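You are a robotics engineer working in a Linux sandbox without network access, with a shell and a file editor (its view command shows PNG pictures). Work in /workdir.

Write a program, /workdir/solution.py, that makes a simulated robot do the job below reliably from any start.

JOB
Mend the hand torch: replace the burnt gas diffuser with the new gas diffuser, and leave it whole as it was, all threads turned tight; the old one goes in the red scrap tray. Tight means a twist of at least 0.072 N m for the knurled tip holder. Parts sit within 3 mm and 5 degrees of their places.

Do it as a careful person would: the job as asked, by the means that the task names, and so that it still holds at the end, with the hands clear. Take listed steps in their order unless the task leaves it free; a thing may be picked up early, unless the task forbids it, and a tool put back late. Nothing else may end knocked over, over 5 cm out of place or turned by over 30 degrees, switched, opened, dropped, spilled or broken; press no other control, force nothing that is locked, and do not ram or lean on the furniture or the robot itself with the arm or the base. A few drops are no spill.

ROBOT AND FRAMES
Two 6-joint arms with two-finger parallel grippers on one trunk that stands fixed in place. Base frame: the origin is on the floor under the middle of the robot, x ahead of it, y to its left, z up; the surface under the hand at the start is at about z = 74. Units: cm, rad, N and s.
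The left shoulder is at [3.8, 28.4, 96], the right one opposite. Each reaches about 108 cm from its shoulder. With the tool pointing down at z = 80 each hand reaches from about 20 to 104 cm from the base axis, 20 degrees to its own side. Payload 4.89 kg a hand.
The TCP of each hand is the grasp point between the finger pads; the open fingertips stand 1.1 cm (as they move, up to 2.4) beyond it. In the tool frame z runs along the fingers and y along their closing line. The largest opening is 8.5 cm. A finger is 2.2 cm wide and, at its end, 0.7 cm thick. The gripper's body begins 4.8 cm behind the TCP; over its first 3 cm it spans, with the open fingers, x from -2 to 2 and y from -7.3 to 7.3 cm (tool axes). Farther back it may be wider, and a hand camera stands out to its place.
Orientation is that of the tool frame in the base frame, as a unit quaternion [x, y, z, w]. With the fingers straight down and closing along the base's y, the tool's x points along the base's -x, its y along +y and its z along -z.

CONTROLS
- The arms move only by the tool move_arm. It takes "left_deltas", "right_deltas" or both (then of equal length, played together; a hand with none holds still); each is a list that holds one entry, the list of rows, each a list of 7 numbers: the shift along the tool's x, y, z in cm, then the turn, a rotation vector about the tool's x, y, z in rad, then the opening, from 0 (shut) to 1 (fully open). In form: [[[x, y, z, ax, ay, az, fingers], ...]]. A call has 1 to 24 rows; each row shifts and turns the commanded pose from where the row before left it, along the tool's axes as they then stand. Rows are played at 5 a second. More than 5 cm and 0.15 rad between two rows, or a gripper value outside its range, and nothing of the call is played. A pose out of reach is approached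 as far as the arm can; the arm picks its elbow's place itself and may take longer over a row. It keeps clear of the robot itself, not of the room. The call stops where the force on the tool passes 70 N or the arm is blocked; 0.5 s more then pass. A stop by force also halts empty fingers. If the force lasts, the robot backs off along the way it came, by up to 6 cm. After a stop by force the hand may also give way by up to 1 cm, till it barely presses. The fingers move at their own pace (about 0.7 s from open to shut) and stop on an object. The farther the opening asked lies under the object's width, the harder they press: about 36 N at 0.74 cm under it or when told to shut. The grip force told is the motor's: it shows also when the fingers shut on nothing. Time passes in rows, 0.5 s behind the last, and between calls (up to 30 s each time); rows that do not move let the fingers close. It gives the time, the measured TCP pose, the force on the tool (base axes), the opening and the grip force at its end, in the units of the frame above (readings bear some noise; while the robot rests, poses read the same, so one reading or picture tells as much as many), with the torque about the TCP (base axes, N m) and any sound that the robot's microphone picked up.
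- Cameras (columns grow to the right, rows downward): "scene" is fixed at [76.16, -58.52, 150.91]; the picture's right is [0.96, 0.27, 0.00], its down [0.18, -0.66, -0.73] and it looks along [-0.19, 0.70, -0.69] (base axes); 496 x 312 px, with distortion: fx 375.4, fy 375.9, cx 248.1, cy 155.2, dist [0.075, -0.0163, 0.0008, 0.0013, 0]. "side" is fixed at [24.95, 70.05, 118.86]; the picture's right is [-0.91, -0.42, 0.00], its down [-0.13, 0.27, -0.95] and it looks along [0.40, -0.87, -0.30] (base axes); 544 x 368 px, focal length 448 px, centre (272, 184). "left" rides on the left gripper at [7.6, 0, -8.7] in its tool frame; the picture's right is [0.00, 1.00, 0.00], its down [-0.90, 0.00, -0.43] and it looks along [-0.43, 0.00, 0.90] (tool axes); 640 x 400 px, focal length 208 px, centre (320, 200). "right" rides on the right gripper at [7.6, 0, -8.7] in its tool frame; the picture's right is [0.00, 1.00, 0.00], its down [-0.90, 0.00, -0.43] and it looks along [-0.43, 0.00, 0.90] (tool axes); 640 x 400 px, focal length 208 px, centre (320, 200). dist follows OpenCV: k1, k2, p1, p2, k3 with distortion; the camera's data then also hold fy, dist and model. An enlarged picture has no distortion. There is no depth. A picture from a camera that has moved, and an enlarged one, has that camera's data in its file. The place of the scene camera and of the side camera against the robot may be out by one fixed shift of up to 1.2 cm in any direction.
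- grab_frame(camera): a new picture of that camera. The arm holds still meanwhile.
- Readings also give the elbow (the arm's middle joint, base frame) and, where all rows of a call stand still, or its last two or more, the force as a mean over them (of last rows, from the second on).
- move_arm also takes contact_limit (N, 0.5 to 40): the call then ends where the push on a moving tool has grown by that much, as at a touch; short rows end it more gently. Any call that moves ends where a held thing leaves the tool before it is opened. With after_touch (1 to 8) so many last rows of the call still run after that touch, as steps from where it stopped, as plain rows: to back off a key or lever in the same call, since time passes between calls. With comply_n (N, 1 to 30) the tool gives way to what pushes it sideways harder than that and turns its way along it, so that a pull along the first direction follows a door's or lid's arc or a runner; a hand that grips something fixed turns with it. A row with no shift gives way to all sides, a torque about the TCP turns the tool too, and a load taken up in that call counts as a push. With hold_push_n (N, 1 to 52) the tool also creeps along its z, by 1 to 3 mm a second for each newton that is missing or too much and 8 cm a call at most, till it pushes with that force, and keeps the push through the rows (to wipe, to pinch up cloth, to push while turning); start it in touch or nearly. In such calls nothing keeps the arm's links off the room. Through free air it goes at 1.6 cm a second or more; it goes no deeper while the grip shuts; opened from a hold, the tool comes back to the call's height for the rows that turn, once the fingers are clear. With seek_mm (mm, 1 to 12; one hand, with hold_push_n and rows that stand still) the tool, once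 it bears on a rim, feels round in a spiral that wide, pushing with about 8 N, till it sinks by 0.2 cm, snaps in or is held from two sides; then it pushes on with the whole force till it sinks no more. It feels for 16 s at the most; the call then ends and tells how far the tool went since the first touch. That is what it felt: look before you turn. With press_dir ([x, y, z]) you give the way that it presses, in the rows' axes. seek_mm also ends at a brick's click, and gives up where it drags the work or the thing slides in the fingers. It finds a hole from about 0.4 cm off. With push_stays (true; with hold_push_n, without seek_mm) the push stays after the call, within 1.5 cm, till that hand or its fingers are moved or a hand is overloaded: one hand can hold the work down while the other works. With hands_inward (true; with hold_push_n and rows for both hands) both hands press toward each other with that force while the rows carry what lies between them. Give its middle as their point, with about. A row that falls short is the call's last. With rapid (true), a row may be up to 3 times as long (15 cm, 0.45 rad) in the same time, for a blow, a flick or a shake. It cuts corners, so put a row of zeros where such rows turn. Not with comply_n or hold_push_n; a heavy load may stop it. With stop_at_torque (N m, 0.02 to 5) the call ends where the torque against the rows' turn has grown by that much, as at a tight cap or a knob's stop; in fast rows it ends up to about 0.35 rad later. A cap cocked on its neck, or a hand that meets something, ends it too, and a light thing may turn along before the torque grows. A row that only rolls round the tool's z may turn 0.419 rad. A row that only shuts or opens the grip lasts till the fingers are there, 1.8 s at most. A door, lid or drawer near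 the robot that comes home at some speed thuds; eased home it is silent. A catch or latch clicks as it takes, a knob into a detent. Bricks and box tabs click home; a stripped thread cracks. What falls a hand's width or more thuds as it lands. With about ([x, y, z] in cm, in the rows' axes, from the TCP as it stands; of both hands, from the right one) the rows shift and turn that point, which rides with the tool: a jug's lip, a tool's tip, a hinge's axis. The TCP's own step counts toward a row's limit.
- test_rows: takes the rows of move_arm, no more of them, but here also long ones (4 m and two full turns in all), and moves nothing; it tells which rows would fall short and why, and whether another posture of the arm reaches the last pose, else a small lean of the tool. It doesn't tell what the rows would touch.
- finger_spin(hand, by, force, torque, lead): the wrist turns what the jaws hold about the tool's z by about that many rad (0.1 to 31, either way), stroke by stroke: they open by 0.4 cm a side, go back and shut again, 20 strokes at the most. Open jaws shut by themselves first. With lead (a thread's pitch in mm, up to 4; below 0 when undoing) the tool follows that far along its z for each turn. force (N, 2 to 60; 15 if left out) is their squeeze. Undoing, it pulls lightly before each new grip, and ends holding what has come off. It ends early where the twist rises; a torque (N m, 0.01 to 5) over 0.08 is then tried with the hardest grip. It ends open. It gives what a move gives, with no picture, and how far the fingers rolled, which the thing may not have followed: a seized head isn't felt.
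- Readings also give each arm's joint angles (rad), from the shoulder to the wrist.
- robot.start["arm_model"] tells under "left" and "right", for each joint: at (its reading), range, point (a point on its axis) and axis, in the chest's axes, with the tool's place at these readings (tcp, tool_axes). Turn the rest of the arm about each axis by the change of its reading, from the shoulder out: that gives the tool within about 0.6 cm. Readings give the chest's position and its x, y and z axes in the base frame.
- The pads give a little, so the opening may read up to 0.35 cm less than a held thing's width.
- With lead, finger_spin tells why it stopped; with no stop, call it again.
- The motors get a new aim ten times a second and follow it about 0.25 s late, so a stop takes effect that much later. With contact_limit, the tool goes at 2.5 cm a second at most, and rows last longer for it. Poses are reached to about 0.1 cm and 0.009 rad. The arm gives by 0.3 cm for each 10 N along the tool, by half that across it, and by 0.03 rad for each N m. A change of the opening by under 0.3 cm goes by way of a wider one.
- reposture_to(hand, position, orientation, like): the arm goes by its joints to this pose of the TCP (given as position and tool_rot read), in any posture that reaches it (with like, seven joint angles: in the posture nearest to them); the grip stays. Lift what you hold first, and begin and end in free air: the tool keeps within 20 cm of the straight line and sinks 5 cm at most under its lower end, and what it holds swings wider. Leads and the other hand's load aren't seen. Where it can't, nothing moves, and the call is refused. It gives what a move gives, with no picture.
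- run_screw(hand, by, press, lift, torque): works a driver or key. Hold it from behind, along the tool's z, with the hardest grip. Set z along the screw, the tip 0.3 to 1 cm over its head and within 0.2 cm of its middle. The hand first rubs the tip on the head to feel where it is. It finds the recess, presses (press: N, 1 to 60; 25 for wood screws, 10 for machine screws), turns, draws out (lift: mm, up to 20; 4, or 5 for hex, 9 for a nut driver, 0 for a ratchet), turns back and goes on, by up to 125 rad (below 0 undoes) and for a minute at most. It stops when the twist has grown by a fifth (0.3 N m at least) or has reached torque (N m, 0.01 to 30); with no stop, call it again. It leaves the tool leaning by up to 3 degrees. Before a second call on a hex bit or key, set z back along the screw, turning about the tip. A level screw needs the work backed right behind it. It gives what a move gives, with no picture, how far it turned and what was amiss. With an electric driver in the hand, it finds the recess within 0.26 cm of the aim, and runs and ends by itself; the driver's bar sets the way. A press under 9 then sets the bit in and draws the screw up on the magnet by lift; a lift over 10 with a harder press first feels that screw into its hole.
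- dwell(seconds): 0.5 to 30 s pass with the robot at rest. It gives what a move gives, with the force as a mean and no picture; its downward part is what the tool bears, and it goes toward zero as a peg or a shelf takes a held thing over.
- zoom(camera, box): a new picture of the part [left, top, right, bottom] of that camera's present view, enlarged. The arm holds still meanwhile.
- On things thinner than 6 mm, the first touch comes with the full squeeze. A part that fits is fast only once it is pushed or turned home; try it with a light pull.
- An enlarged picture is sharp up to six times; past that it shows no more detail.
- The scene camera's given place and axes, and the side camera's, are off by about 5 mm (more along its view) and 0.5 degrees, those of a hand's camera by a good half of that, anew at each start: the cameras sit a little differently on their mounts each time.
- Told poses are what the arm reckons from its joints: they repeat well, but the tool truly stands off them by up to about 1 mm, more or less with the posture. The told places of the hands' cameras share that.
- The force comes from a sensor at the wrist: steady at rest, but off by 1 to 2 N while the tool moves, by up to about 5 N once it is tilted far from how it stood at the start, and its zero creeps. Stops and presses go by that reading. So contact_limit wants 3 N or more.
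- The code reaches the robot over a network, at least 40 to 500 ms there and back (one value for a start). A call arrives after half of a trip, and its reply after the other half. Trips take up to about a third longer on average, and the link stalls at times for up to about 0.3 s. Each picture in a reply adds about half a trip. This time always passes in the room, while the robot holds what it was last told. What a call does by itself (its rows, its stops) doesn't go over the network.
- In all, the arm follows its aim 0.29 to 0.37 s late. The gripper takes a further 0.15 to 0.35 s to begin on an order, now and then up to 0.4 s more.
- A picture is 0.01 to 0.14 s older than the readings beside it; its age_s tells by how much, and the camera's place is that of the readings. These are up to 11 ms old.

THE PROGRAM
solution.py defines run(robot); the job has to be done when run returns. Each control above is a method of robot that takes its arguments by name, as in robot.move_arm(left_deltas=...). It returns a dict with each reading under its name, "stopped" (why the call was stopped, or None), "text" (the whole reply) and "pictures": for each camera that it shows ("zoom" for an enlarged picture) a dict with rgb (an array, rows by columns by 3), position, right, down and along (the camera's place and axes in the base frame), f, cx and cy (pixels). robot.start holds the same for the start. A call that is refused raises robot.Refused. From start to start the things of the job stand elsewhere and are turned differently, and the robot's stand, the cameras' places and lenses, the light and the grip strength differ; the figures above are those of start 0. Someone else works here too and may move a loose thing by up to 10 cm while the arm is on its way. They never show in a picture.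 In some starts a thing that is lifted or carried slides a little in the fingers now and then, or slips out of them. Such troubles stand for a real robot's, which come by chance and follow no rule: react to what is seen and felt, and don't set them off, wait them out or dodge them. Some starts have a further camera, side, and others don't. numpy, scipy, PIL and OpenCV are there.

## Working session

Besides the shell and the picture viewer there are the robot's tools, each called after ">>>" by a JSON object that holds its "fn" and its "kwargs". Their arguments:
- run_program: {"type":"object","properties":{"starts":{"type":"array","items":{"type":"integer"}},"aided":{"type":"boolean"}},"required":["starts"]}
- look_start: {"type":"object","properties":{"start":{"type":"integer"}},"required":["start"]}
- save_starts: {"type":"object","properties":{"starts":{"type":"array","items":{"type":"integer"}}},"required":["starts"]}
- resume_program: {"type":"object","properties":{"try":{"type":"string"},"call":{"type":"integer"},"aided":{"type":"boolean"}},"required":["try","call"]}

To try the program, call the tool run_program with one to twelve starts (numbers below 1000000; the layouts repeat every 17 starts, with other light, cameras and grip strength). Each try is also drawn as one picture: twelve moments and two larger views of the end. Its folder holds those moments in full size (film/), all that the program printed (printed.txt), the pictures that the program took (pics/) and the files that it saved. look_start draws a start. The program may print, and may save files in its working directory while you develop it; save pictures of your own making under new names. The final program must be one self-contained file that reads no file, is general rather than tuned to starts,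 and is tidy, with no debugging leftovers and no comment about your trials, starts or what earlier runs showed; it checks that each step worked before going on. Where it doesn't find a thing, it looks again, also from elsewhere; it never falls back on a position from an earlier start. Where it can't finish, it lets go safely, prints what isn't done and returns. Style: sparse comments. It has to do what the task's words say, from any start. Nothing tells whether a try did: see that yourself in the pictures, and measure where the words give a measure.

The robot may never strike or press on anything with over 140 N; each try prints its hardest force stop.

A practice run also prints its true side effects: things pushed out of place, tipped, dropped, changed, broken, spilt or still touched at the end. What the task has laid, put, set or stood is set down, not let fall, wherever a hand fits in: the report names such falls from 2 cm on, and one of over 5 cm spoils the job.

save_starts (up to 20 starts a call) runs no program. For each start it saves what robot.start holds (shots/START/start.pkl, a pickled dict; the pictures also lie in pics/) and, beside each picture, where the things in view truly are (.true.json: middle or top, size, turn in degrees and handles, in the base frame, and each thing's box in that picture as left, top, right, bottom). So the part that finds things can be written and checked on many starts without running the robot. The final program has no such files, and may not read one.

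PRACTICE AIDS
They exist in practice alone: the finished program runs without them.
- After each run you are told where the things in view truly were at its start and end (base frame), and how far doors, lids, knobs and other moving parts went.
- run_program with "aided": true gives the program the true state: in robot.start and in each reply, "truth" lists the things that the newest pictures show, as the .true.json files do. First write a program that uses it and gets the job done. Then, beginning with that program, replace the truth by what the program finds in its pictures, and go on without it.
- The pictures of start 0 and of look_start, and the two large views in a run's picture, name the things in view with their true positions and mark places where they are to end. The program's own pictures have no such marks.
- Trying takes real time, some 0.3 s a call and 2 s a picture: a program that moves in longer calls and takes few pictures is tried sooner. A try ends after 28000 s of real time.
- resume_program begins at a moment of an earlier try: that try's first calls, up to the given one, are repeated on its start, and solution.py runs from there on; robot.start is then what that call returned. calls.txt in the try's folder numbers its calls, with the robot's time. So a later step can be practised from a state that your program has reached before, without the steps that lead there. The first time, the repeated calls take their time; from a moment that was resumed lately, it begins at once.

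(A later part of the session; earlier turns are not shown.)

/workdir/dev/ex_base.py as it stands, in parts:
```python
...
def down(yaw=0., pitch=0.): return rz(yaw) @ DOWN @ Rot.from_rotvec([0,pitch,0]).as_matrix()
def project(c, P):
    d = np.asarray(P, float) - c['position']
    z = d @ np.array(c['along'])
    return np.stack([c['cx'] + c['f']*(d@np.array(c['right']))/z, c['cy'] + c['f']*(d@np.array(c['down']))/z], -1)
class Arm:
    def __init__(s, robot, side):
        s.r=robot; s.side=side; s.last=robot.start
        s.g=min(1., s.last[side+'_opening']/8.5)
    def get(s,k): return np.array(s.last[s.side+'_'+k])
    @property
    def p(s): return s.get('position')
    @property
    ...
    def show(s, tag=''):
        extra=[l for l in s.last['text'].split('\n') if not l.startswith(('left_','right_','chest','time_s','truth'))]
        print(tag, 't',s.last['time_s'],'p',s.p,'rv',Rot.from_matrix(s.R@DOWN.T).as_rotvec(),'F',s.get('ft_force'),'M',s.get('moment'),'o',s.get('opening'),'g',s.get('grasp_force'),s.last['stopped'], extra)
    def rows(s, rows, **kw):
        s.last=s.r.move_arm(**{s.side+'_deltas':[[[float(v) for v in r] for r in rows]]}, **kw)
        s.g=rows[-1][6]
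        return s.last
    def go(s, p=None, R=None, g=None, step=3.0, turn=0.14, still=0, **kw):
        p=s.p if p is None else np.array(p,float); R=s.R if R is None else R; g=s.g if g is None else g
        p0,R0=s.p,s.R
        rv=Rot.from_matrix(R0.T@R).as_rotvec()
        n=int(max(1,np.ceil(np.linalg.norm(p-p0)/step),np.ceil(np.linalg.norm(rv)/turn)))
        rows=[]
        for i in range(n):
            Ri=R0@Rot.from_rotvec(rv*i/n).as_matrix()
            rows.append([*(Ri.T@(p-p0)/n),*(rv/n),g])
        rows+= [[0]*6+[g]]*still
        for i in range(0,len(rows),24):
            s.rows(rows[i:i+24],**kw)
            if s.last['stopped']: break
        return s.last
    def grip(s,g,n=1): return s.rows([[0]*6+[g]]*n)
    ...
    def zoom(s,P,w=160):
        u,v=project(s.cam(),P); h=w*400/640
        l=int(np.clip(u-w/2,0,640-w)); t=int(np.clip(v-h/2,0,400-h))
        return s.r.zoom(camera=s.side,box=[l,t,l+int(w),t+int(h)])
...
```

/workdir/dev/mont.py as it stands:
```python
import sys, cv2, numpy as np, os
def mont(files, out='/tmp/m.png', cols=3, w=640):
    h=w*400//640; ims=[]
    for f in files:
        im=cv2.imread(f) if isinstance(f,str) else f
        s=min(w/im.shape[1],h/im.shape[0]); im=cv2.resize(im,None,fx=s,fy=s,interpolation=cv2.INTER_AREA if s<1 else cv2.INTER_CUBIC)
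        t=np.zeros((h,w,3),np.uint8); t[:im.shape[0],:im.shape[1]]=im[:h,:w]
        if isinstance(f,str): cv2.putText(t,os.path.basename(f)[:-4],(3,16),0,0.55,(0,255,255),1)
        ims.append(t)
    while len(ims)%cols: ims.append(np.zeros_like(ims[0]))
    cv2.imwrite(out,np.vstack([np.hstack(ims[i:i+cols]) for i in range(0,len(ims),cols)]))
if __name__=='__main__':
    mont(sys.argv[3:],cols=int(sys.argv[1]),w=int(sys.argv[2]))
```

```bash
cd /workdir/dev; python3 - <<'EOF'
s=open('ex_base.py').read()
s=s.replace("""        s.g=min(1., s.last[side+'_opening']/8.5)
""","""        s.g=min(1., s.last[side+'_opening']/8.5)
        if s.last[side+'_grasp_force']>5: s.g=0.
        s.cp,s.cR=s.p,s.R
""")
s=s.replace("""        s.g=rows[-1][6]
""","""        s.g=rows[-1][6]
        for r in rows:
            s.cp=s.cp+s.cR@r[:3]; s.cR=s.cR@Rot.from_rotvec(r[3:6]).as_matrix()
        if s.last['stopped'] or 'hold_push_n' in kw or 'comply_n' in kw: s.cp,s.cR=s.p,s.R
""")
s=s.replace("p=s.p if p is None else np.array(p,float); R=s.R if R is None else R","p=s.cp if p is None else np.array(p,float); R=s.cR if R is None else R").replace("p0,R0=s.p,s.R","p0,R0=s.cp,s.cR")
s=s.replace("'time_s','truth'))]","'time_s','truth','right joints','left joints'))]").replace("'p',s.p,","'p',s.p,'e',s.p-s.cp,")
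s+="""
def tshow(rep,*names):
    for t in rep.get('truth',[]):
        if any(n in t['name'] for n in names): print('   ',t['name'],t.get('centre'),t.get('yaw'),t.get('tilt'),t.get('foot_top_z'))
"""
open('ex_base.py','w').write(s)
EOF
cat > e2.py <<'EOF'
def run(robot):
    a=Arm(robot,'right')
    x,y=65.5,0
    a.go([54.7,-3,102],down()); a.show('above')
    a.go([54.7,-3,84],still=2); a.show('above')
    a.zoom([54.7,-3,77])
    a.go([54.7,-3,79.5],step=0.4,contact_limit=5); a.show('down'); tshow(robot.grab_frame(camera='scene'),'shroud')
    a.grip(0.7); a.show('open')
    a.go([54.7,-3,100],step=3); a.show('up');  tshow(robot.grab_frame(camera='right'),'shroud')
    a.go([x,y,98],still=2); a.show('above')
    a.zoom([x,y,91],107)
    for d in [(0.02,0),(0.04,0),(0.06,0),(0.1,0),(0.2,0),(0.1,0),(0,0),(0,0.03),(0,0.06),(0,0.1),(0,0.2),(0,0.1),(0,0)]:
        a.go([x+d[0],y+d[1],98]); a.show(str(d))
    a.go([x,y,90.2],g=0.4,still=2); a.show('at')
    a.grip(0.); a.show('grip'); robot.zoom(camera='side',box=[200,160,280,240])
    a.last=robot.finger_spin(hand='right',by=-25,force=20,lead=-1.0); a.show('spin'); print(a.last['text'][-500:])
    tshow(robot.zoom(camera='side',box=[200,160,280,240]),'holder')
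    a.zoom(a.p,107)
EOF
cat ex_base.py e2.py > ../solution.py
```

```text
(no output)
```

>>> {"fn": "resume_program", "kwargs": {"try": "003_start0", "call": 16, "aided": true}}

```text
start 0: the program ran to its end; ended at 127 s after 29 calls; force stops 0; side effects: none; picture: runs/004_start0/film.png
truly, at the start (base frame, cm): new gas diffuser middle [63.3, -9.5, 75.0], turned -172.0 degrees; gas shroud middle [65.5, 0.0, 89.2], turned -90.0 degrees; red scrap tray top [53.7, 12.0, 74.4], turned -90.0 degrees; scrap tray middle [53.7, 12.0, 75.2], turned -90.0 degrees
truly, at the end (base frame, cm): new gas diffuser middle [63.3, -9.5, 75.0], turned -172.0 degrees; knurled tip holder middle [65.5, 0.0, 90.9], turned -35.0 degrees; gas shroud middle [54.9, -3.0, 78.8], turned -90.0 degrees; burnt gas diffuser middle [65.5, 0.0, 87.8], turned 68.0 degrees; red scrap tray top [53.7, 12.0, 74.4], turned -90.0 degrees; scrap tray middle [53.7, 12.0, 75.2], turned -90.0 degrees; leaflet middle [91.7, -2.2, 87.3], turned -94.0 degrees
[]
(0.1, 0) t 39.8 p [65.59  0.02 97.99] e [-0.01  0.02 -0.01] rv [-0.002 -0.004 -0.002] F [-0.1 -0.3  0.3] M [ 0.02 -0.03 -0.01] o 5.96 g 0.0 None []
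(0.2, 0) t 40.7 p [65.68  0.05 97.98] e [-0.02  0.05 -0.02] rv [-0.002 -0.004 -0.002] F [-0.2 -0.4 -0.2] M [ 0.03 -0.02 -0.01] o 5.96 g 0.0 None []
(0.1, 0) t 41.7 p [65.61 -0.   97.99] e [ 0.01  0.   -0.01] rv [-0.002 -0.004 -0.002] F [-0.1  0.   0. ] M [ 0.   -0.03 -0.02] o 5.96 g 0.0 None []
(0, 0) t 42.7 p [65.51 -0.02 98.01] e [ 0.01 -0.02  0.01] rv [-0.002 -0.004 -0.002] F [ 0.  -0.2  0.2] M [0.02 0.   0.  ] o 5.96 g 0.1 None []
(0, 0.03) t 43.6 p [65.51 -0.02 98.  ] e [ 0.01 -0.05  0.  ] rv [-0.002 -0.004 -0.002] F [-0.2 -0.1  0.4] M [ 0.02 -0.03  0.  ] o 5.96 g 0.1 None []
(0, 0.06) t 44.6 p [65.47  0.08 98.  ] e [-0.03  0.02  0.  ] rv [-0.002 -0.004 -0.002] F [-0.1 -0.2  0.2] M [ 0.03 -0.03  0.  ] o 5.96 g 0.0 None []
(0, 0.1) t 45.6 p [65.47  0.07 98.  ] e [-0.03 -0.03  0.  ] rv [-0.002 -0.004 -0.002] F [-0.3  0.   0.2] M [ 0.   -0.05  0.  ] o 5.96 g 0.0 None []
(0, 0.2) t 46.5 p [65.45  0.19 98.02] e [-0.05 -0.01  0.02] rv [-0.002 -0.004 -0.002] F [0.2 0.1 0.2] M [-0.02  0.02 -0.01] o 5.96 g 0.1 None []
(0, 0.1) t 47.5 p [65.51  0.08 98.  ] e [ 0.01 -0.02  0.  ] rv [-0.002 -0.004 -0.002] F [-0.2  0.1  0. ] M [-0.04 -0.02  0.  ] o 5.96 g 0.1 None []
(0, 0) t 48.5 p [65.51 -0.02 98.01] e [ 0.01 -0.02  0.01] rv [-0.002 -0.004 -0.002] F [0.2 0.1 0.1] M [-0.05  0.02  0.  ] o 5.96 g 0.1 None []
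at t 50.2 p [65.5   0.07 90.2 ] e [ 0.    0.07 -0.  ] rv [-0.002 -0.006  0.006] F [0.3 0.1 0.3] M [-0.03  0.03  0.  ] o 3.35 g 0.1 None []
grip t 51.6 p [65.52 -0.05 90.23] e [ 0.02 -0.05  0.03] rv [-0.004 -0.006  0.006] F [ 0.6 -2.7  0.3] M [-0.24 -0.09  0.01] o 1.96 g 35.6 None []
spin t 126.9 p [65.48 -0.07 90.38] e [-0.02 -0.07  0.18] rv [-0.013  0.003 -3.132] F [0.  0.  0.1] M [ 0.    0.   -0.01] o 2.92 g 0.0 None ['fingers rolled: -15.725', 'strokes: 7']
]
left_elbow: [5.6, 41.3, 138.51]
right_position: [65.48, -0.07, 90.38]
right_tool_rot: [1.0, 0.005, -0.004, -0.001]
right_ft_force: [0.0, 0.0, 0.1]
right_mean force: [-0.11, -0.06, 0.13]
right_moment: [0.0, 0.0, -0.01]
right_opening: 2.92
right_grasp_force: 0.0
right_joint angles: [0.428, 0.646, 0.0, 1.326, 1.963, 1.566, -2.724]
right_elbow: [29.0, -30.78, 129.89]
chest position: [0.0, 0.01, 96.0]
chest axes: [[1.0, 0.0, 0.0], [0.0, 1.0, 0.0], [0.0, 0.0, 1.0]]
fingers rolled: -15.725
strokes: 7
    knurled tip holder [65.5, 0.0, 90.9] -35.0 0 [88.8, 93.0]
```

```bash
cd /workdir; cut -c1-250 runs/004_start0/printed.txt | head -12; python3 dev/mont.py 3 640 $(ls runs/004_start0/pics/*.png | grep -v 000_)
```

```text
above t 23.7 p [ 54.73  -3.05 101.95] e [ 0.03 -0.05 -0.05] rv [ 0.     0.002 -0.002] F [ 0.  -0.3 -0.5] M [0.05 0.   0.01] o 2.76 g 36.0 None []
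above t 26.1 p [54.73 -3.02 83.99] e [ 0.03 -0.02 -0.01] rv [ 0.     0.002 -0.002] F [-0.1 -0.2 -0.6] M [ 0.01 -0.02  0.02] o 2.76 g 35.8 None []
down t 29.4 p [54.81 -2.99 80.71] e [0. 0. 0.] rv [-0.002 -0.004 -0.002] F [ 0.6 -0.1 -1.1] M [-0.02 -0.08 -0.02] o 2.76 g 36.2 stopped in row 11 (right hand): the force on the tool changed by as much as was asked; the commanded pose now lies on the 
    gas shroud [54.8, -3.0, 79.4] -90.0 0 [75.4, 83.4]
open t 31.2 p [54.74 -3.   80.72] e [-0.07 -0.01  0.01] rv [-0.002 -0.004 -0.002] F [ 0.2  0.1 -0.2] M [-0.03  0.01 -0.01] o 5.96 g 0.0 None []
up t 33.4 p [54.7  -3.04 99.99] e [ 0.   -0.04 -0.01] rv [-0.002 -0.004 -0.002] F [ 0.1 -0.2 -0.3] M [ 0.01  0.02 -0.02] o 5.96 g 0.1 None []
    gas shroud [54.9, -3.0, 78.8] -90.0 0 [74.8, 82.8]
above t 35.6 p [65.53 -0.01 97.99] e [ 0.03 -0.01 -0.01] rv [-0.002 -0.004 -0.002] F [-0.2 -0.3  0.2] M [ 0.04 -0.03  0.01] o 5.96 g 0.0 None []
(0.02, 0) t 36.8 p [65.52 -0.02 97.99] e [ 0.   -0.02 -0.01] rv [-0.002 -0.004 -0.002] F [0.3 0.  0.1] M [-0.03  0.04  0.01] o 5.96 g 0.0 None []
(0.04, 0) t 37.8 p [65.52 -0.02 97.99] e [-0.02 -0.02 -0.01] rv [-0.002 -0.004 -0.002] F [-0.1 -0.1  0.2] M [-0.01 -0.02  0.  ] o 5.96 g 0.2 None []
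(0.06, 0) t 38.8 p [65.59  0.02 97.98] e [ 0.03  0.02 -0.02] rv [-0.002 -0.004 -0.002] F [ 0.  -0.2  0.2] M [ 0.01  0.   -0.02] o 5.96 g 0.1 None []
(0.1, 0) t 39.8 p [65.59  0.02 97.99] e [-0.01  0.02 -0.01] rv [-0.002 -0.004 -0.002] F [-0.1 -0.3  0.3] M [ 0.02 -0.03 -0.01] o 5.96 g 0.0 None []
```

View /tmp/m.png

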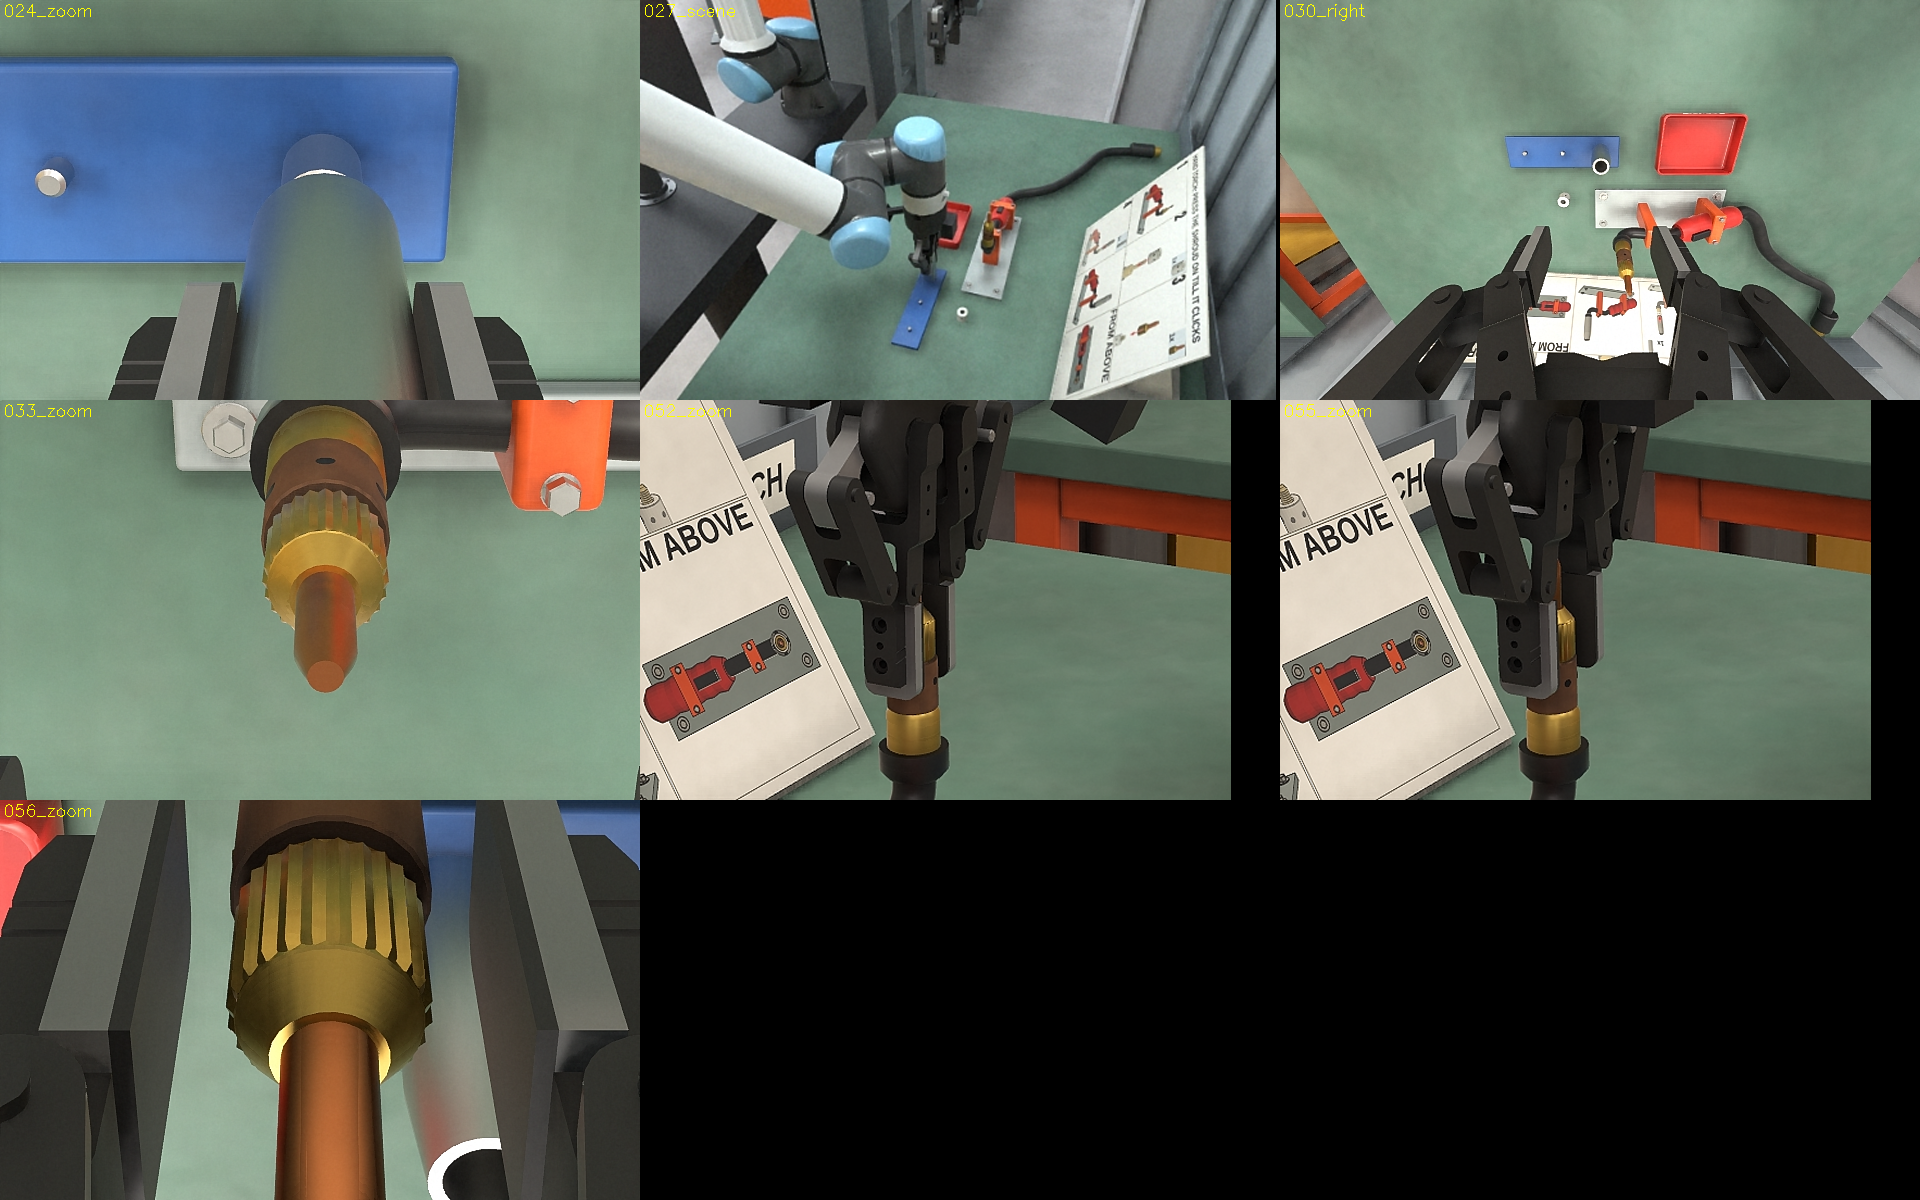

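```bash
cd /workdir; tail -8 runs/004_start0/calls.txt; cd dev; cat > e3.py <<'EOF'
def run(robot):
    a=Arm(robot,'right')
    x,y=65.5,0
    a.go([x,y,91.4],down(),g=0.4,still=2); a.show('at')
    a.grip(0.); a.show('grip'); robot.zoom(camera='side',box=[200,160,280,240])
    for k in range(4):
        a.last=robot.finger_spin(hand='right',by=-31,force=20,lead=-1.0); a.show('spin')
        tshow(robot.zoom(camera='side',box=[200,160,280,240]),'holder','burnt')
        if a.get('grasp_force')>3: break
    a.cp,a.cR=a.p,a.R
    a.zoom(a.p,107)
    a.rows([[0,0,-0.5,0,0,0,0]]*6); a.show('lift')
    tshow(robot.zoom(camera='side',box=[200,160,280,240]),'holder','burnt')
    a.zoom(a.p-[0,0,3],107)
EOF
cat ex_base.py e3.py > ../solution.py
```

```text
38 47.5 s move_arm
39 48.5 s move_arm
40 50.2 s move_arm
41 51.6 s move_arm
42 51.8 s zoom
43 126.9 s finger_spin
44 127.0 s zoom
45 127.3 s zoom
```

>>> {"fn": "resume_program", "kwargs": {"try": "004_start0", "call": 39, "aided": true}}

```text
start 0: the program ran to its end; ended at 180 s after 11 calls; force stops 0; side effects: wt tip is still touched; picture: runs/005_start0/film.png
truly, at the start (base frame, cm): new gas diffuser middle [63.3, -9.5, 75.0], turned -172.0 degrees; gas shroud middle [65.5, 0.0, 89.2], turned -90.0 degrees; red scrap tray top [53.7, 12.0, 74.4], turned -90.0 degrees; scrap tray middle [53.7, 12.0, 75.2], turned -90.0 degrees
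truly, at the end (base frame, cm): new gas diffuser middle [63.3, -9.5, 75.0], turned -172.0 degrees; knurled tip holder middle [65.5, -0.1, 94.9], turned 89.0 degrees; gas shroud middle [54.9, -3.0, 78.8], turned -90.0 degrees; burnt gas diffuser middle [65.5, 0.0, 87.8], turned -90.0 degrees; red scrap tray top [53.7, 12.0, 74.4], turned -90.0 degrees; scrap tray middle [53.7, 12.0, 75.2], turned -90.0 degrees; leaflet middle [91.7, -2.2, 87.3], turned -94.0 degrees
at t 50.2 p [65.48  0.07 91.38] e [-0.02  0.07 -0.02] rv [0.004 0.006 0.006] F [0.3 0.1 0.3] M [-0.04  0.03  0.01] o 3.35 g 0.1 None []
grip t 51.6 p [65.5  -0.05 91.38] e [-0.   -0.05 -0.02] rv [0.    0.006 0.006] F [-0.6 -3.8  0.5] M [-0.07 -0.01  0.  ] o 1.64 g 35.5 None []
spin t 117.9 p [65.45 -0.07 91.74] e [-0.05 -0.07  0.34] rv [ 0.003 -0.009 -3.142] F [-0.3 -0.4 -0.1] M [ 0.06 -0.04 -0.01] o 2.52 g 0.2 None ['fingers rolled: -15.708', 'strokes: 6']
    knurled tip holder [65.5, 0.0, 91.2] 90.0 0 [89.1, 93.3]
    burnt gas diffuser [65.5, 0.0, 87.8] -90.0 0 [86.8, 88.8]
spin t 177.0 p [65.45 -0.1  92.43] e [-0.05 -0.1   1.03] rv [-0.009 -0.003  3.138] F [ 0.1 -0.3 -0.5] M [ 0.04  0.01 -0.02] o 1.64 g 36.0 it has come off its thread and is still held ['fingers rolled: -12.566', 'strokes: 5', 'stopped: it has come off its thread and is still held']
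    knurled tip holder [65.5, 0.0, 91.9] 89.0 0 [89.8, 94.0]
    burnt gas diffuser [65.5, 0.0, 87.8] -90.0 0 [86.8, 88.8]
lift t 179.5 p [65.43 -0.11 95.46] e [-0.002 -0.004  0.03 ] rv [-0.009 -0.003  3.138] F [-0.2 -0.3 -0.1] M [ 0.05 -0.02 -0.01] o 1.64 g 35.6 None []
    knurled tip holder [65.5, -0.1, 94.9] 89.0 0 [92.8, 97.0]
    burnt gas diffuser [65.5, 0.0, 87.8] -90.0 0 [86.8, 88.8]
```

```bash
cd /workdir; python3 dev/mont.py 3 560 $(ls runs/005_start0/pics/*.png | grep -v 000_); tail -5 runs/005_start0/calls.txt
```

```text
46 177.2 s zoom
47 177.4 s zoom
48 179.5 s move_arm
49 179.6 s zoom
50 179.9 s zoom
```

View /tmp/m.png

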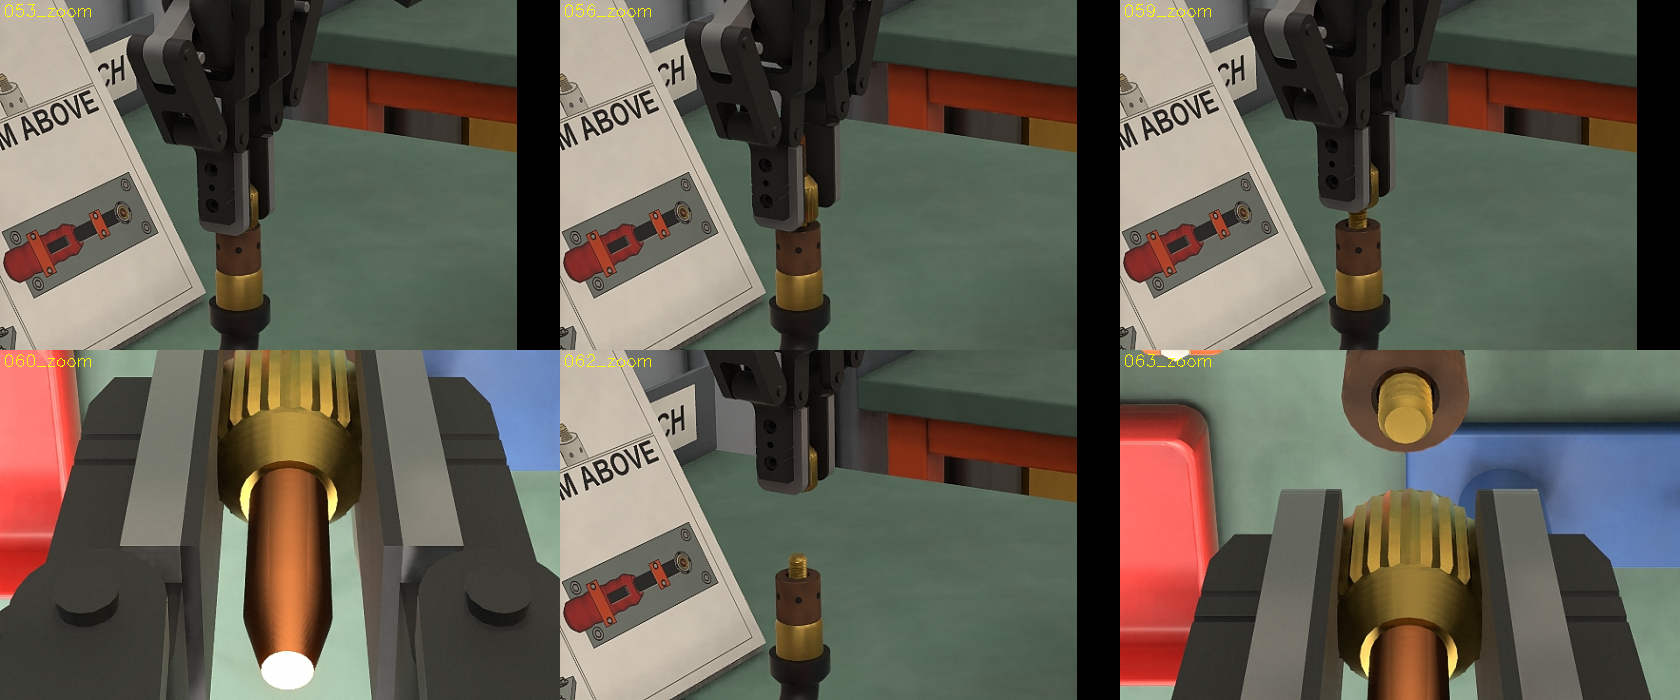

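```bash
cd /workdir/dev; cat >> ex_base.py <<'EOF'
def yaw_of(a):
    j=a.get('joint angles'); g=(j[0]-j[6]) if a.side=='right' else (j[6]-j[0])
    R=a.cR; y=np.arctan2(-R[0,1],R[1,1])
    return y+2*np.pi*np.round((g-y)/2/np.pi)
def roll_to(a,yaw):
    d=yaw-yaw_of(a); n=int(np.ceil(abs(d)/0.4))
    if n: a.rows([[0,0,0,0,0,-d/n,a.g]]*n)
def sidez(robot,P,w=60,cam='side'):
    c=robot.start['pictures'].get(cam) or SIDE
    u,v=project(c,P); return robot.zoom(camera=cam,box=[int(u-w*.74),int(v-w/2),int(u+w*.74),int(v+w/2)])
SIDE={"position": np.array([24.95, 70.05, 118.86]), "right": [-0.907, -0.4212, 0.0], "down": [-0.1259, 0.2711, -0.9543], "along": [0.4019, -0.8655, -0.2989], "f": 448.4, "cx": 272.0, "cy": 184.0}
EOF
cat > e4.py <<'EOF'
def run(robot):
    a=Arm(robot,'right')
    x,y=65.5,0
    a.go([x,y,98]); roll_to(a,0); a.go([x,y,98],down()); a.show('rolled')
    a.go([54.7,-15,98]); a.go([54.7,-15,80],still=1); a.show('above peg')
    a.zoom([54.7,-15,76.5],107)
    a.go([54.7,-15,76.5],step=0.3,contact_limit=5); a.show('down'); tshow(sidez(robot,[54.7,-15,77]),'holder')
    a.grip(0.4); a.go([54.7,-15,90]); tshow(a.zoom([54.7,-15,77],107),'holder')
    a.go([54.7,-15,98]); a.go([x,y,98]); a.go([x,y,93]); a.zoom([x,y,89],107)
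    a.go([x,y,89.5],g=0.45,still=1); a.show('at'); a.grip(0); a.show('grip')
    a.go([x,y,95],step=0.5); a.show('up'); a.zoom([x,y,90],107); tshow(sidez(robot,[x,y,90]),'burnt')
    a.go([x,y,98]); a.go([53.7,12,98]); a.go([53.7,12,79]); a.go([53.7,12,76],step=0.3,contact_limit=5); a.show('tray')
    a.grip(0.45); a.go([53.7,12,98]); tshow(robot.grab_frame(camera='right'),'burnt')
    a.go([63.3,-9.5,98]); a.go([63.3,-9.5,81]); a.zoom([63.3,-9.5,75],107); a.go([63.3,-9.5,76.8],step=1); a.grip(0); a.show('grip new')
    a.go([63.3,-9.5,98]); a.go([x,y,98]); a.go([x,y,94],still=1); a.show('above stud'); tshow(a.zoom([x,y,91],107),'new')
    a.go([x,y,89],step=0.3,contact_limit=5); a.show('down'); tshow(sidez(robot,[x,y,90]),'new')
EOF
cat ex_base.py e4.py > ../solution.py
```

```text
(no output)
```

>>> {"fn": "resume_program", "kwargs": {"try": "005_start0", "call": 48, "aided": true}}

```text
start 0: the program ran to its end; ended at 234 s after 38 calls; force stops 0; side effects: wt burnt was dropped, not set down; picture: runs/006_start0/film.png
truly, at the start (base frame, cm): new gas diffuser middle [63.3, -9.5, 75.0], turned -172.0 degrees; gas shroud middle [65.5, 0.0, 89.2], turned -90.0 degrees; red scrap tray top [53.7, 12.0, 74.4], turned -90.0 degrees; scrap tray middle [53.7, 12.0, 75.2], turned -90.0 degrees
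truly, at the end (base frame, cm): new gas diffuser middle [63.3, -9.5, 75.0], turned -172.0 degrees; knurled tip holder middle [54.9, -15.0, 76.9], turned -113.0 degrees; gas shroud middle [54.9, -3.0, 78.8], turned -90.0 degrees; burnt gas diffuser middle [55.6, 10.2, 75.4], turned -91.0 degrees; red scrap tray top [53.7, 12.0, 74.4], turned -90.0 degrees; leaflet middle [91.7, -2.2, 87.3], turned -94.0 degrees; scrap tray middle [53.7, 12.0, 75.2], turned -90.0 degrees
rolled t 183.8 p [65.5   0.04 97.99] e [ 0.    0.04 -0.01] rv [ 0.004 -0.002  0.006] F [-0.2 -0.1 -0.1] M [ 0.   -0.05 -0.01] o 1.64 g 35.9 None []
above peg t 188.1 p [ 54.76 -15.    79.97] e [ 0.06 -0.   -0.03] rv [ 0.004 -0.002  0.006] F [-0.5 -0.2  0.2] M [ 0.05 -0.08  0.01] o 1.59 g 35.8 None []
down t 191.2 p [ 54.84 -15.02  77.45] e [0. 0. 0.] rv [ 0.002 -0.002  0.006] F [ 0.  -0.1  1.2] M [ 0.02 -0.03  0.03] o 1.59 g 36.3 stopped in row 11 (right hand): the force on the tool changed by as much as was asked; the commanded pose now lies on the row's line, as far along as the tool got ["stopped in row 11 (right hand): the force on the tool changed by as much as was asked; the commanded pose now lies on the row's line, as far along as the tool got"]
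    knurled tip holder [54.9, -15.0, 76.9] -113.0 0 [74.8, 79.0]
    knurled tip holder [54.9, -15.0, 76.9] -113.0 0 [74.8, 79.0]
at t 201.2 p [65.57  0.04 89.48] e [ 0.07  0.04 -0.02] rv [ 0.004 -0.002  0.008] F [ 0.1 -0.5  0.4] M [ 0.06  0.02 -0.01] o 3.88 g 0.2 None []
grip t 202.8 p [65.57 -0.01 89.51] e [ 0.07 -0.01  0.01] rv [ 0.002 -0.002  0.008] F [ 0.  -2.3  1.1] M [ 0.   -0.01  0.01] o 1.96 g 35.7 None []
up t 205.8 p [65.55 -0.02 94.91] e [ 0.05 -0.02 -0.09] rv [ 0.004 -0.002  0.008] F [-0.4 -0.2 -0.5] M [ 0.04 -0.06 -0.04] o 1.96 g 36.6 None []
    burnt gas diffuser [65.5, 0.0, 93.2] -90.0 0 [92.2, 94.2]
tray t 211.3 p [55.67 10.13 97.16] e [ 1.97 -1.87 21.16] rv [ 0.004 -0.002  0.008] F [-0.6 -0.3  0.4] M [ 0.05 -0.09  0.  ] o 1.96 g 35.7 None ['right hand out of reach, approached as far as the arm can: row 2 (row 2: the arm would meet the other arm; short by 0.3 cm and 0.0 rad)']
    burnt gas diffuser [55.6, 10.2, 75.4] -91.0 0 [74.4, 76.4]
grip new t 223.5 p [ 65.21 -11.31  97.97] e [ 1.91 -1.81 21.17] rv [ 0.004 -0.002  0.008] F [-0.4 -0.5  0.4] M [ 0.07 -0.04 -0.01] o 0.0 g 25.8 None []
above stud t 228.8 p [ 67.43  -1.75 115.11] e [ 1.93 -1.75 21.11] rv [ 0.004 -0.002  0.008] F [-0.6  0.   0.2] M [ 0.   -0.08  0.  ] o 0.0 g 25.5 None []
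    new gas diffuser [63.3, -9.5, 75.0] -172.0 0 [74.0, 76.0]
down t 233.2 p [ 67.47  -1.73 110.14] e [ 1.97 -1.73 21.14] rv [0.002 0.    0.008] F [-0.4  0.1  0.7] M [-0.01 -0.06 -0.02] o 0.0 g 25.9 None []
    new gas diffuser [63.3, -9.5, 75.0] -172.0 0 [74.0, 76.0]
```

```bash
cd /workdir; cut -c1-260 runs/006_start0/printed.txt;  python3 dev/mont.py 4 480 $(ls runs/006_start0/pics/*.png | grep -v 000_); tail -2 runs/006_start0/calls.txt
```

```text
rolled t 183.8 p [65.5   0.04 97.99] e [ 0.    0.04 -0.01] rv [ 0.004 -0.002  0.006] F [-0.2 -0.1 -0.1] M [ 0.   -0.05 -0.01] o 1.64 g 35.9 None []
above peg t 188.1 p [ 54.76 -15.    79.97] e [ 0.06 -0.   -0.03] rv [ 0.004 -0.002  0.006] F [-0.5 -0.2  0.2] M [ 0.05 -0.08  0.01] o 1.59 g 35.8 None []
down t 191.2 p [ 54.84 -15.02  77.45] e [0. 0. 0.] rv [ 0.002 -0.002  0.006] F [ 0.  -0.1  1.2] M [ 0.02 -0.03  0.03] o 1.59 g 36.3 stopped in row 11 (right hand): the force on the tool changed by as much as was asked; the commanded pose now lies on the row's 
    knurled tip holder [54.9, -15.0, 76.9] -113.0 0 [74.8, 79.0]
    knurled tip holder [54.9, -15.0, 76.9] -113.0 0 [74.8, 79.0]
at t 201.2 p [65.57  0.04 89.48] e [ 0.07  0.04 -0.02] rv [ 0.004 -0.002  0.008] F [ 0.1 -0.5  0.4] M [ 0.06  0.02 -0.01] o 3.88 g 0.2 None []
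grip t 202.8 p [65.57 -0.01 89.51] e [ 0.07 -0.01  0.01] rv [ 0.002 -0.002  0.008] F [ 0.  -2.3  1.1] M [ 0.   -0.01  0.01] o 1.96 g 35.7 None []
up t 205.8 p [65.55 -0.02 94.91] e [ 0.05 -0.02 -0.09] rv [ 0.004 -0.002  0.008] F [-0.4 -0.2 -0.5] M [ 0.04 -0.06 -0.04] o 1.96 g 36.6 None []
    burnt gas diffuser [65.5, 0.0, 93.2] -90.0 0 [92.2, 94.2]
tray t 211.3 p [55.67 10.13 97.16] e [ 1.97 -1.87 21.16] rv [ 0.004 -0.002  0.008] F [-0.6 -0.3  0.4] M [ 0.05 -0.09  0.  ] o 1.96 g 35.7 None ['right hand out of reach, approached as far as the arm can: row 2 (row 2: the arm would meet the other arm; short by
    burnt gas diffuser [55.6, 10.2, 75.4] -91.0 0 [74.4, 76.4]
grip new t 223.5 p [ 65.21 -11.31  97.97] e [ 1.91 -1.81 21.17] rv [ 0.004 -0.002  0.008] F [-0.4 -0.5  0.4] M [ 0.07 -0.04 -0.01] o 0.0 g 25.8 None []
above stud t 228.8 p [ 67.43  -1.75 115.11] e [ 1.93 -1.75 21.11] rv [ 0.004 -0.002  0.008] F [-0.6  0.   0.2] M [ 0.   -0.08  0.  ] o 0.0 g 25.5 None []
    new gas diffuser [63.3, -9.5, 75.0] -172.0 0 [74.0, 76.0]
down t 233.2 p [ 67.47  -1.73 110.14] e [ 1.97 -1.73 21.14] rv [0.002 0.    0.008] F [-0.4  0.1  0.7] M [-0.01 -0.06 -0.02] o 0.0 g 25.9 None []
    new gas diffuser [63.3, -9.5, 75.0] -172.0 0 [74.0, 76.0]
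85 233.2 s move_arm
86 233.4 s zoom
```

View /tmp/m.png

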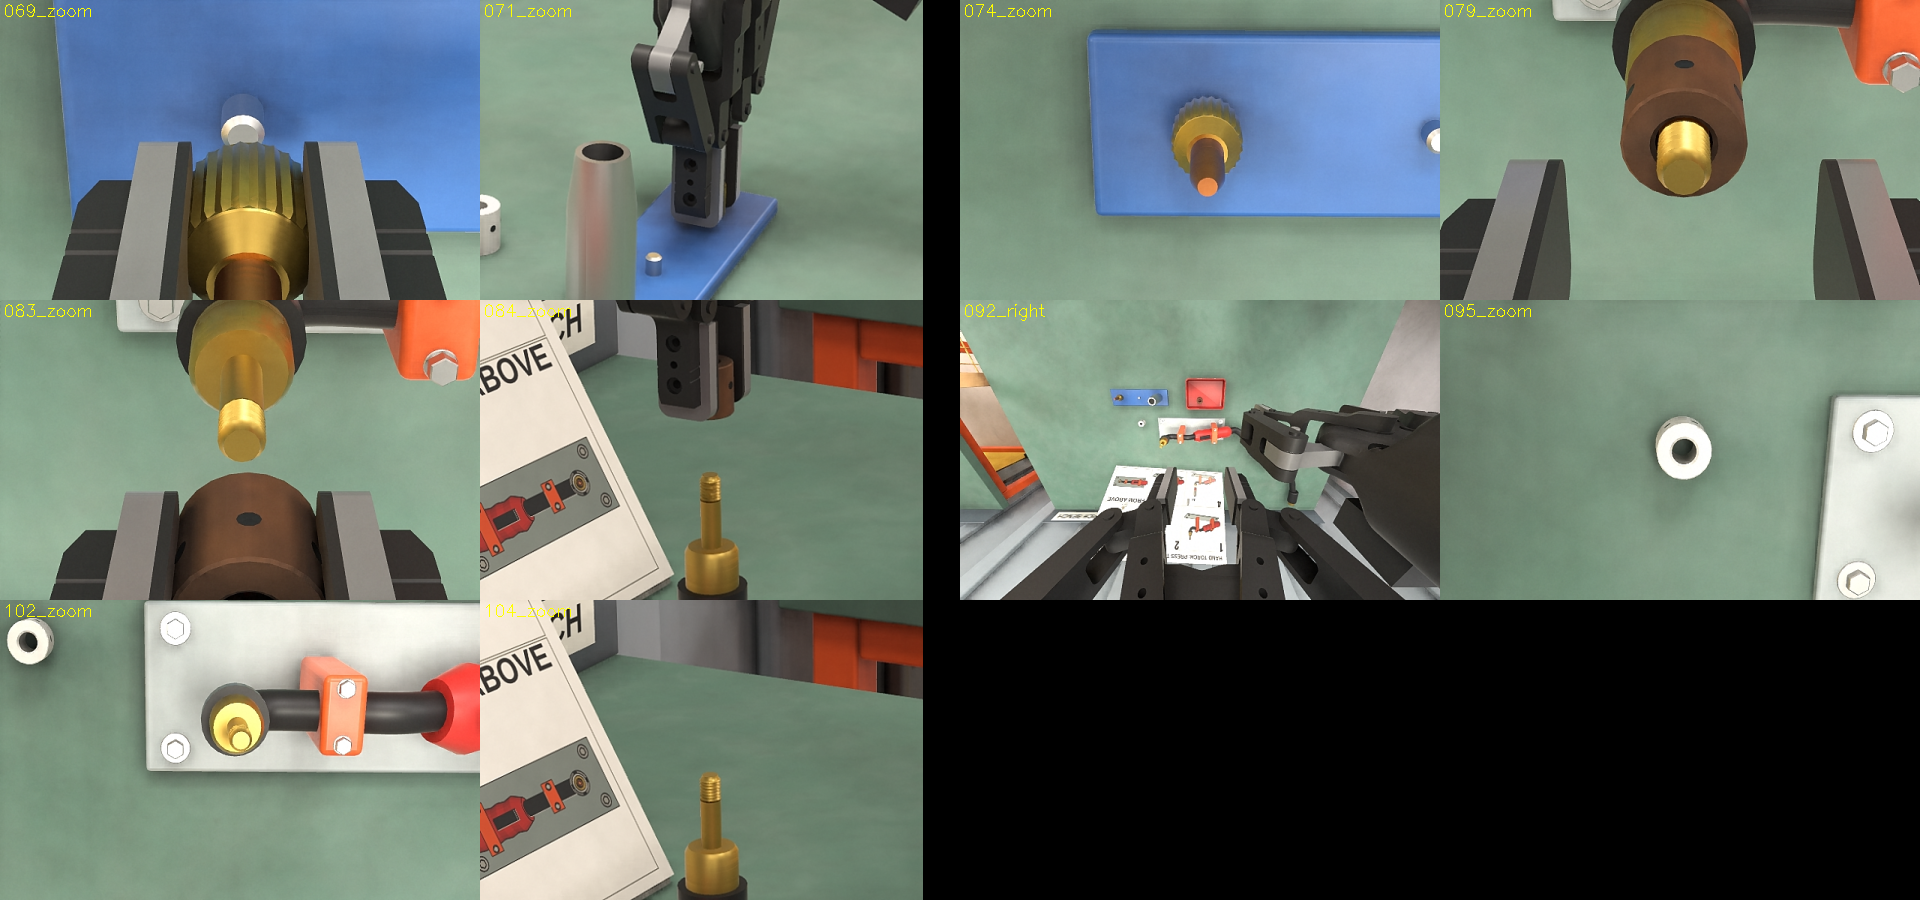

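```bash
cd /workdir; grep -n "205.8" runs/006_start0/calls.txt; cd dev; cat > e5.py <<'EOF'
def run(robot):
    b=Arm(robot,'left'); b.go([45,45,115]); b.show('left')
    a=Arm(robot,'right')
    x,y=65.5,0
    a.go([x,y,98],down()); a.go([53.7,12,98]); a.go([53.7,12,79]); a.go([53.7,12,76],step=0.3,contact_limit=5); a.show('tray')
    a.grip(0.45); a.go([53.7,12,98]); tshow(robot.grab_frame(camera='right'),'burnt')
    a.go([63.3,-9.5,98]); a.go([63.3,-9.5,81]); a.zoom([63.3,-9.5,75],107); a.go([63.3,-9.5,76.8],step=1); a.grip(0); a.show('grip new')
    a.go([63.3,-9.5,98]); a.go([x,y,98]); a.go([x,y,94],still=1); a.show('above stud'); tshow(a.zoom([x,y,91],107),'new')
    a.go([x,y,89],step=0.3,contact_limit=5); a.show('down'); tshow(sidez(robot,[x,y,90]),'new')
    a.grip(0.45); a.go([x,y,98]); a.go([54.9,-15,98]); a.go([54.9,-15,82]); a.go([54.9,-15,77.5],step=1); a.grip(0); a.show('grip holder')
    a.go([54.9,-15,98]); a.go([x,y,98]); a.go([x,y,94],still=1); a.show('above stud'); tshow(a.zoom([x,y,91],107),'holder')
    a.go([x,y,91],step=0.3,contact_limit=5); a.show('down'); tshow(sidez(robot,[x,y,90]),'holder')
    for k in range(4):
        a.last=robot.finger_spin(hand='right',by=31,force=20,lead=1.25,torque=0.1); a.show('spin')
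        tshow(sidez(robot,[x,y,90]),'holder')
        if a.last['stopped']: break
EOF
cat ex_base.py e5.py > ../solution.py
```

```text
66:66 205.8 s move_arm
```

>>> {"fn": "resume_program", "kwargs": {"try": "006_start0", "call": 66, "aided": true}}

```text
start 0: the program ran to its end; ended at 262 s after 33 calls; force stops 0; side effects: none; picture: runs/007_start0/film.png
truly, at the start (base frame, cm): new gas diffuser middle [63.3, -9.5, 75.0], turned -172.0 degrees; gas shroud middle [65.5, 0.0, 89.2], turned -90.0 degrees; red scrap tray top [53.7, 12.0, 74.4], turned -90.0 degrees; scrap tray middle [53.7, 12.0, 75.2], turned -90.0 degrees
truly, at the end (base frame, cm): new gas diffuser middle [65.5, -0.1, 87.8], turned -172.0 degrees; knurled tip holder middle [63.7, 1.6, 75.5], turned -172.0 degrees; gas shroud middle [54.9, -3.0, 78.8], turned -90.0 degrees; burnt gas diffuser middle [53.7, 12.1, 75.4], turned -90.0 degrees; red scrap tray top [53.7, 12.0, 74.4], turned -90.0 degrees; scrap tray middle [53.7, 12.0, 75.2], turned -90.0 degrees; leaflet middle [91.7, -2.2, 87.3], turned -94.0 degrees
(right hand): the force on the tool changed by as much as was asked; the commanded pose now lies on the row's line, as far along as the tool got"]
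    burnt gas diffuser [53.7, 12.1, 75.4] -90.0 0 [74.4, 76.4]
grip new t 228.1 p [63.2  -9.59 76.95] e [-0.1  -0.09  0.15] rv [-0.002  0.004 -0.002] F [-0.2 -0.1  0.5] M [ 0.02  0.01 -0.01] o 1.93 g 36.1 None []
above stud t 233.4 p [65.44 -0.11 94.09] e [-0.06 -0.11  0.09] rv [-0.002  0.004 -0.002] F [-0.4 -0.1  0.5] M [ 0.02 -0.05 -0.02] o 1.93 g 35.7 None []
    new gas diffuser [65.5, -0.1, 92.2] -172.0 0 [91.2, 93.2]
down t 237.8 p [65.48 -0.1  89.73] e [0. 0. 0.] rv [-0.002  0.004 -0.002] F [-0.2 -0.1  0.9] M [ 0.01 -0.06  0.  ] o 1.93 g 35.7 stopped in row 17 (right hand): the force on the tool changed by as much as was asked; the commanded pose now lies on the row's line, as far along as the tool got ["stopped in row 17 (right hand): the force on the tool changed by as much as was asked; the commanded pose now lies on the row's line, as far along as the tool got"]
    new gas diffuser [65.5, -0.1, 87.8] -172.0 0 [86.8, 88.8]
grip holder t 248.2 p [ 54.88 -15.    77.52] e [-0.02 -0.    0.02] rv [-0.002  0.004 -0.002] F [ 0.2 -0.2  0.5] M [ 0.   -0.02 -0.02] o 1.64 g 36.1 None []
above stud t 253.4 p [65.42  0.03 98.02] e [0. 0. 0.] rv [-0.002  0.002 -0.002] F [-0.1 -0.2  0.3] M [ 0.03 -0.01 -0.01] o 0.0 g 27.0 stopped in row 1 (right hand): the held thing left the tool; the commanded pose is now the measured one ['stopped in row 1 (right hand): the held thing left the tool; the commanded pose is now the measured one']
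    knurled tip holder [63.7, 1.6, 75.5] -172.0 101 [74.3, 76.7]
down t 258.8 p [65.47  0.01 92.13] e [0. 0. 0.] rv [-0.002  0.004 -0.002] F [-0.4 -0.3  1.7] M [ 0.03 -0.02  0.  ] o 0.0 g 27.3 stopped in row 22 (right hand): the force on the tool changed by as much as was asked; the commanded pose now lies on the row's line, as far along as the tool got ["stopped in row 22 (right hand): the force on the tool changed by as much as was asked; the commanded pose now lies on the row's line, as far along as the tool got"]
    knurled tip holder [63.7, 1.6, 75.5] -172.0 101 [74.3, 76.7]
spin t 261.3 p [65.47  0.01 92.13] e [0. 0. 0.] rv [-0.002  0.004 -0.002] F [-0.5 -0.1  1. ] M [-0.01 -0.05  0.01] o 0.0 g 27.3 the jaws are shut, and hold nothing ['fingers rolled: 0.0', 'strokes: 0', 'stopped: the jaws are shut, and hold nothing']
    knurled tip holder [63.7, 1.6, 75.5] -172.0 101 [74.3, 76.7]
```

```bash
cd /workdir; python3 dev/mont.py 4 400 $(ls runs/007_start0/pics/*.png | grep -v 000_); tail -8 runs/007_start0/calls.txt
```

```text
92 250.4 s move_arm
93 252.6 s move_arm
94 253.4 s move_arm
95 253.6 s zoom
96 258.8 s move_arm
97 259.0 s zoom
98 261.3 s finger_spin
99 261.5 s zoom
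```

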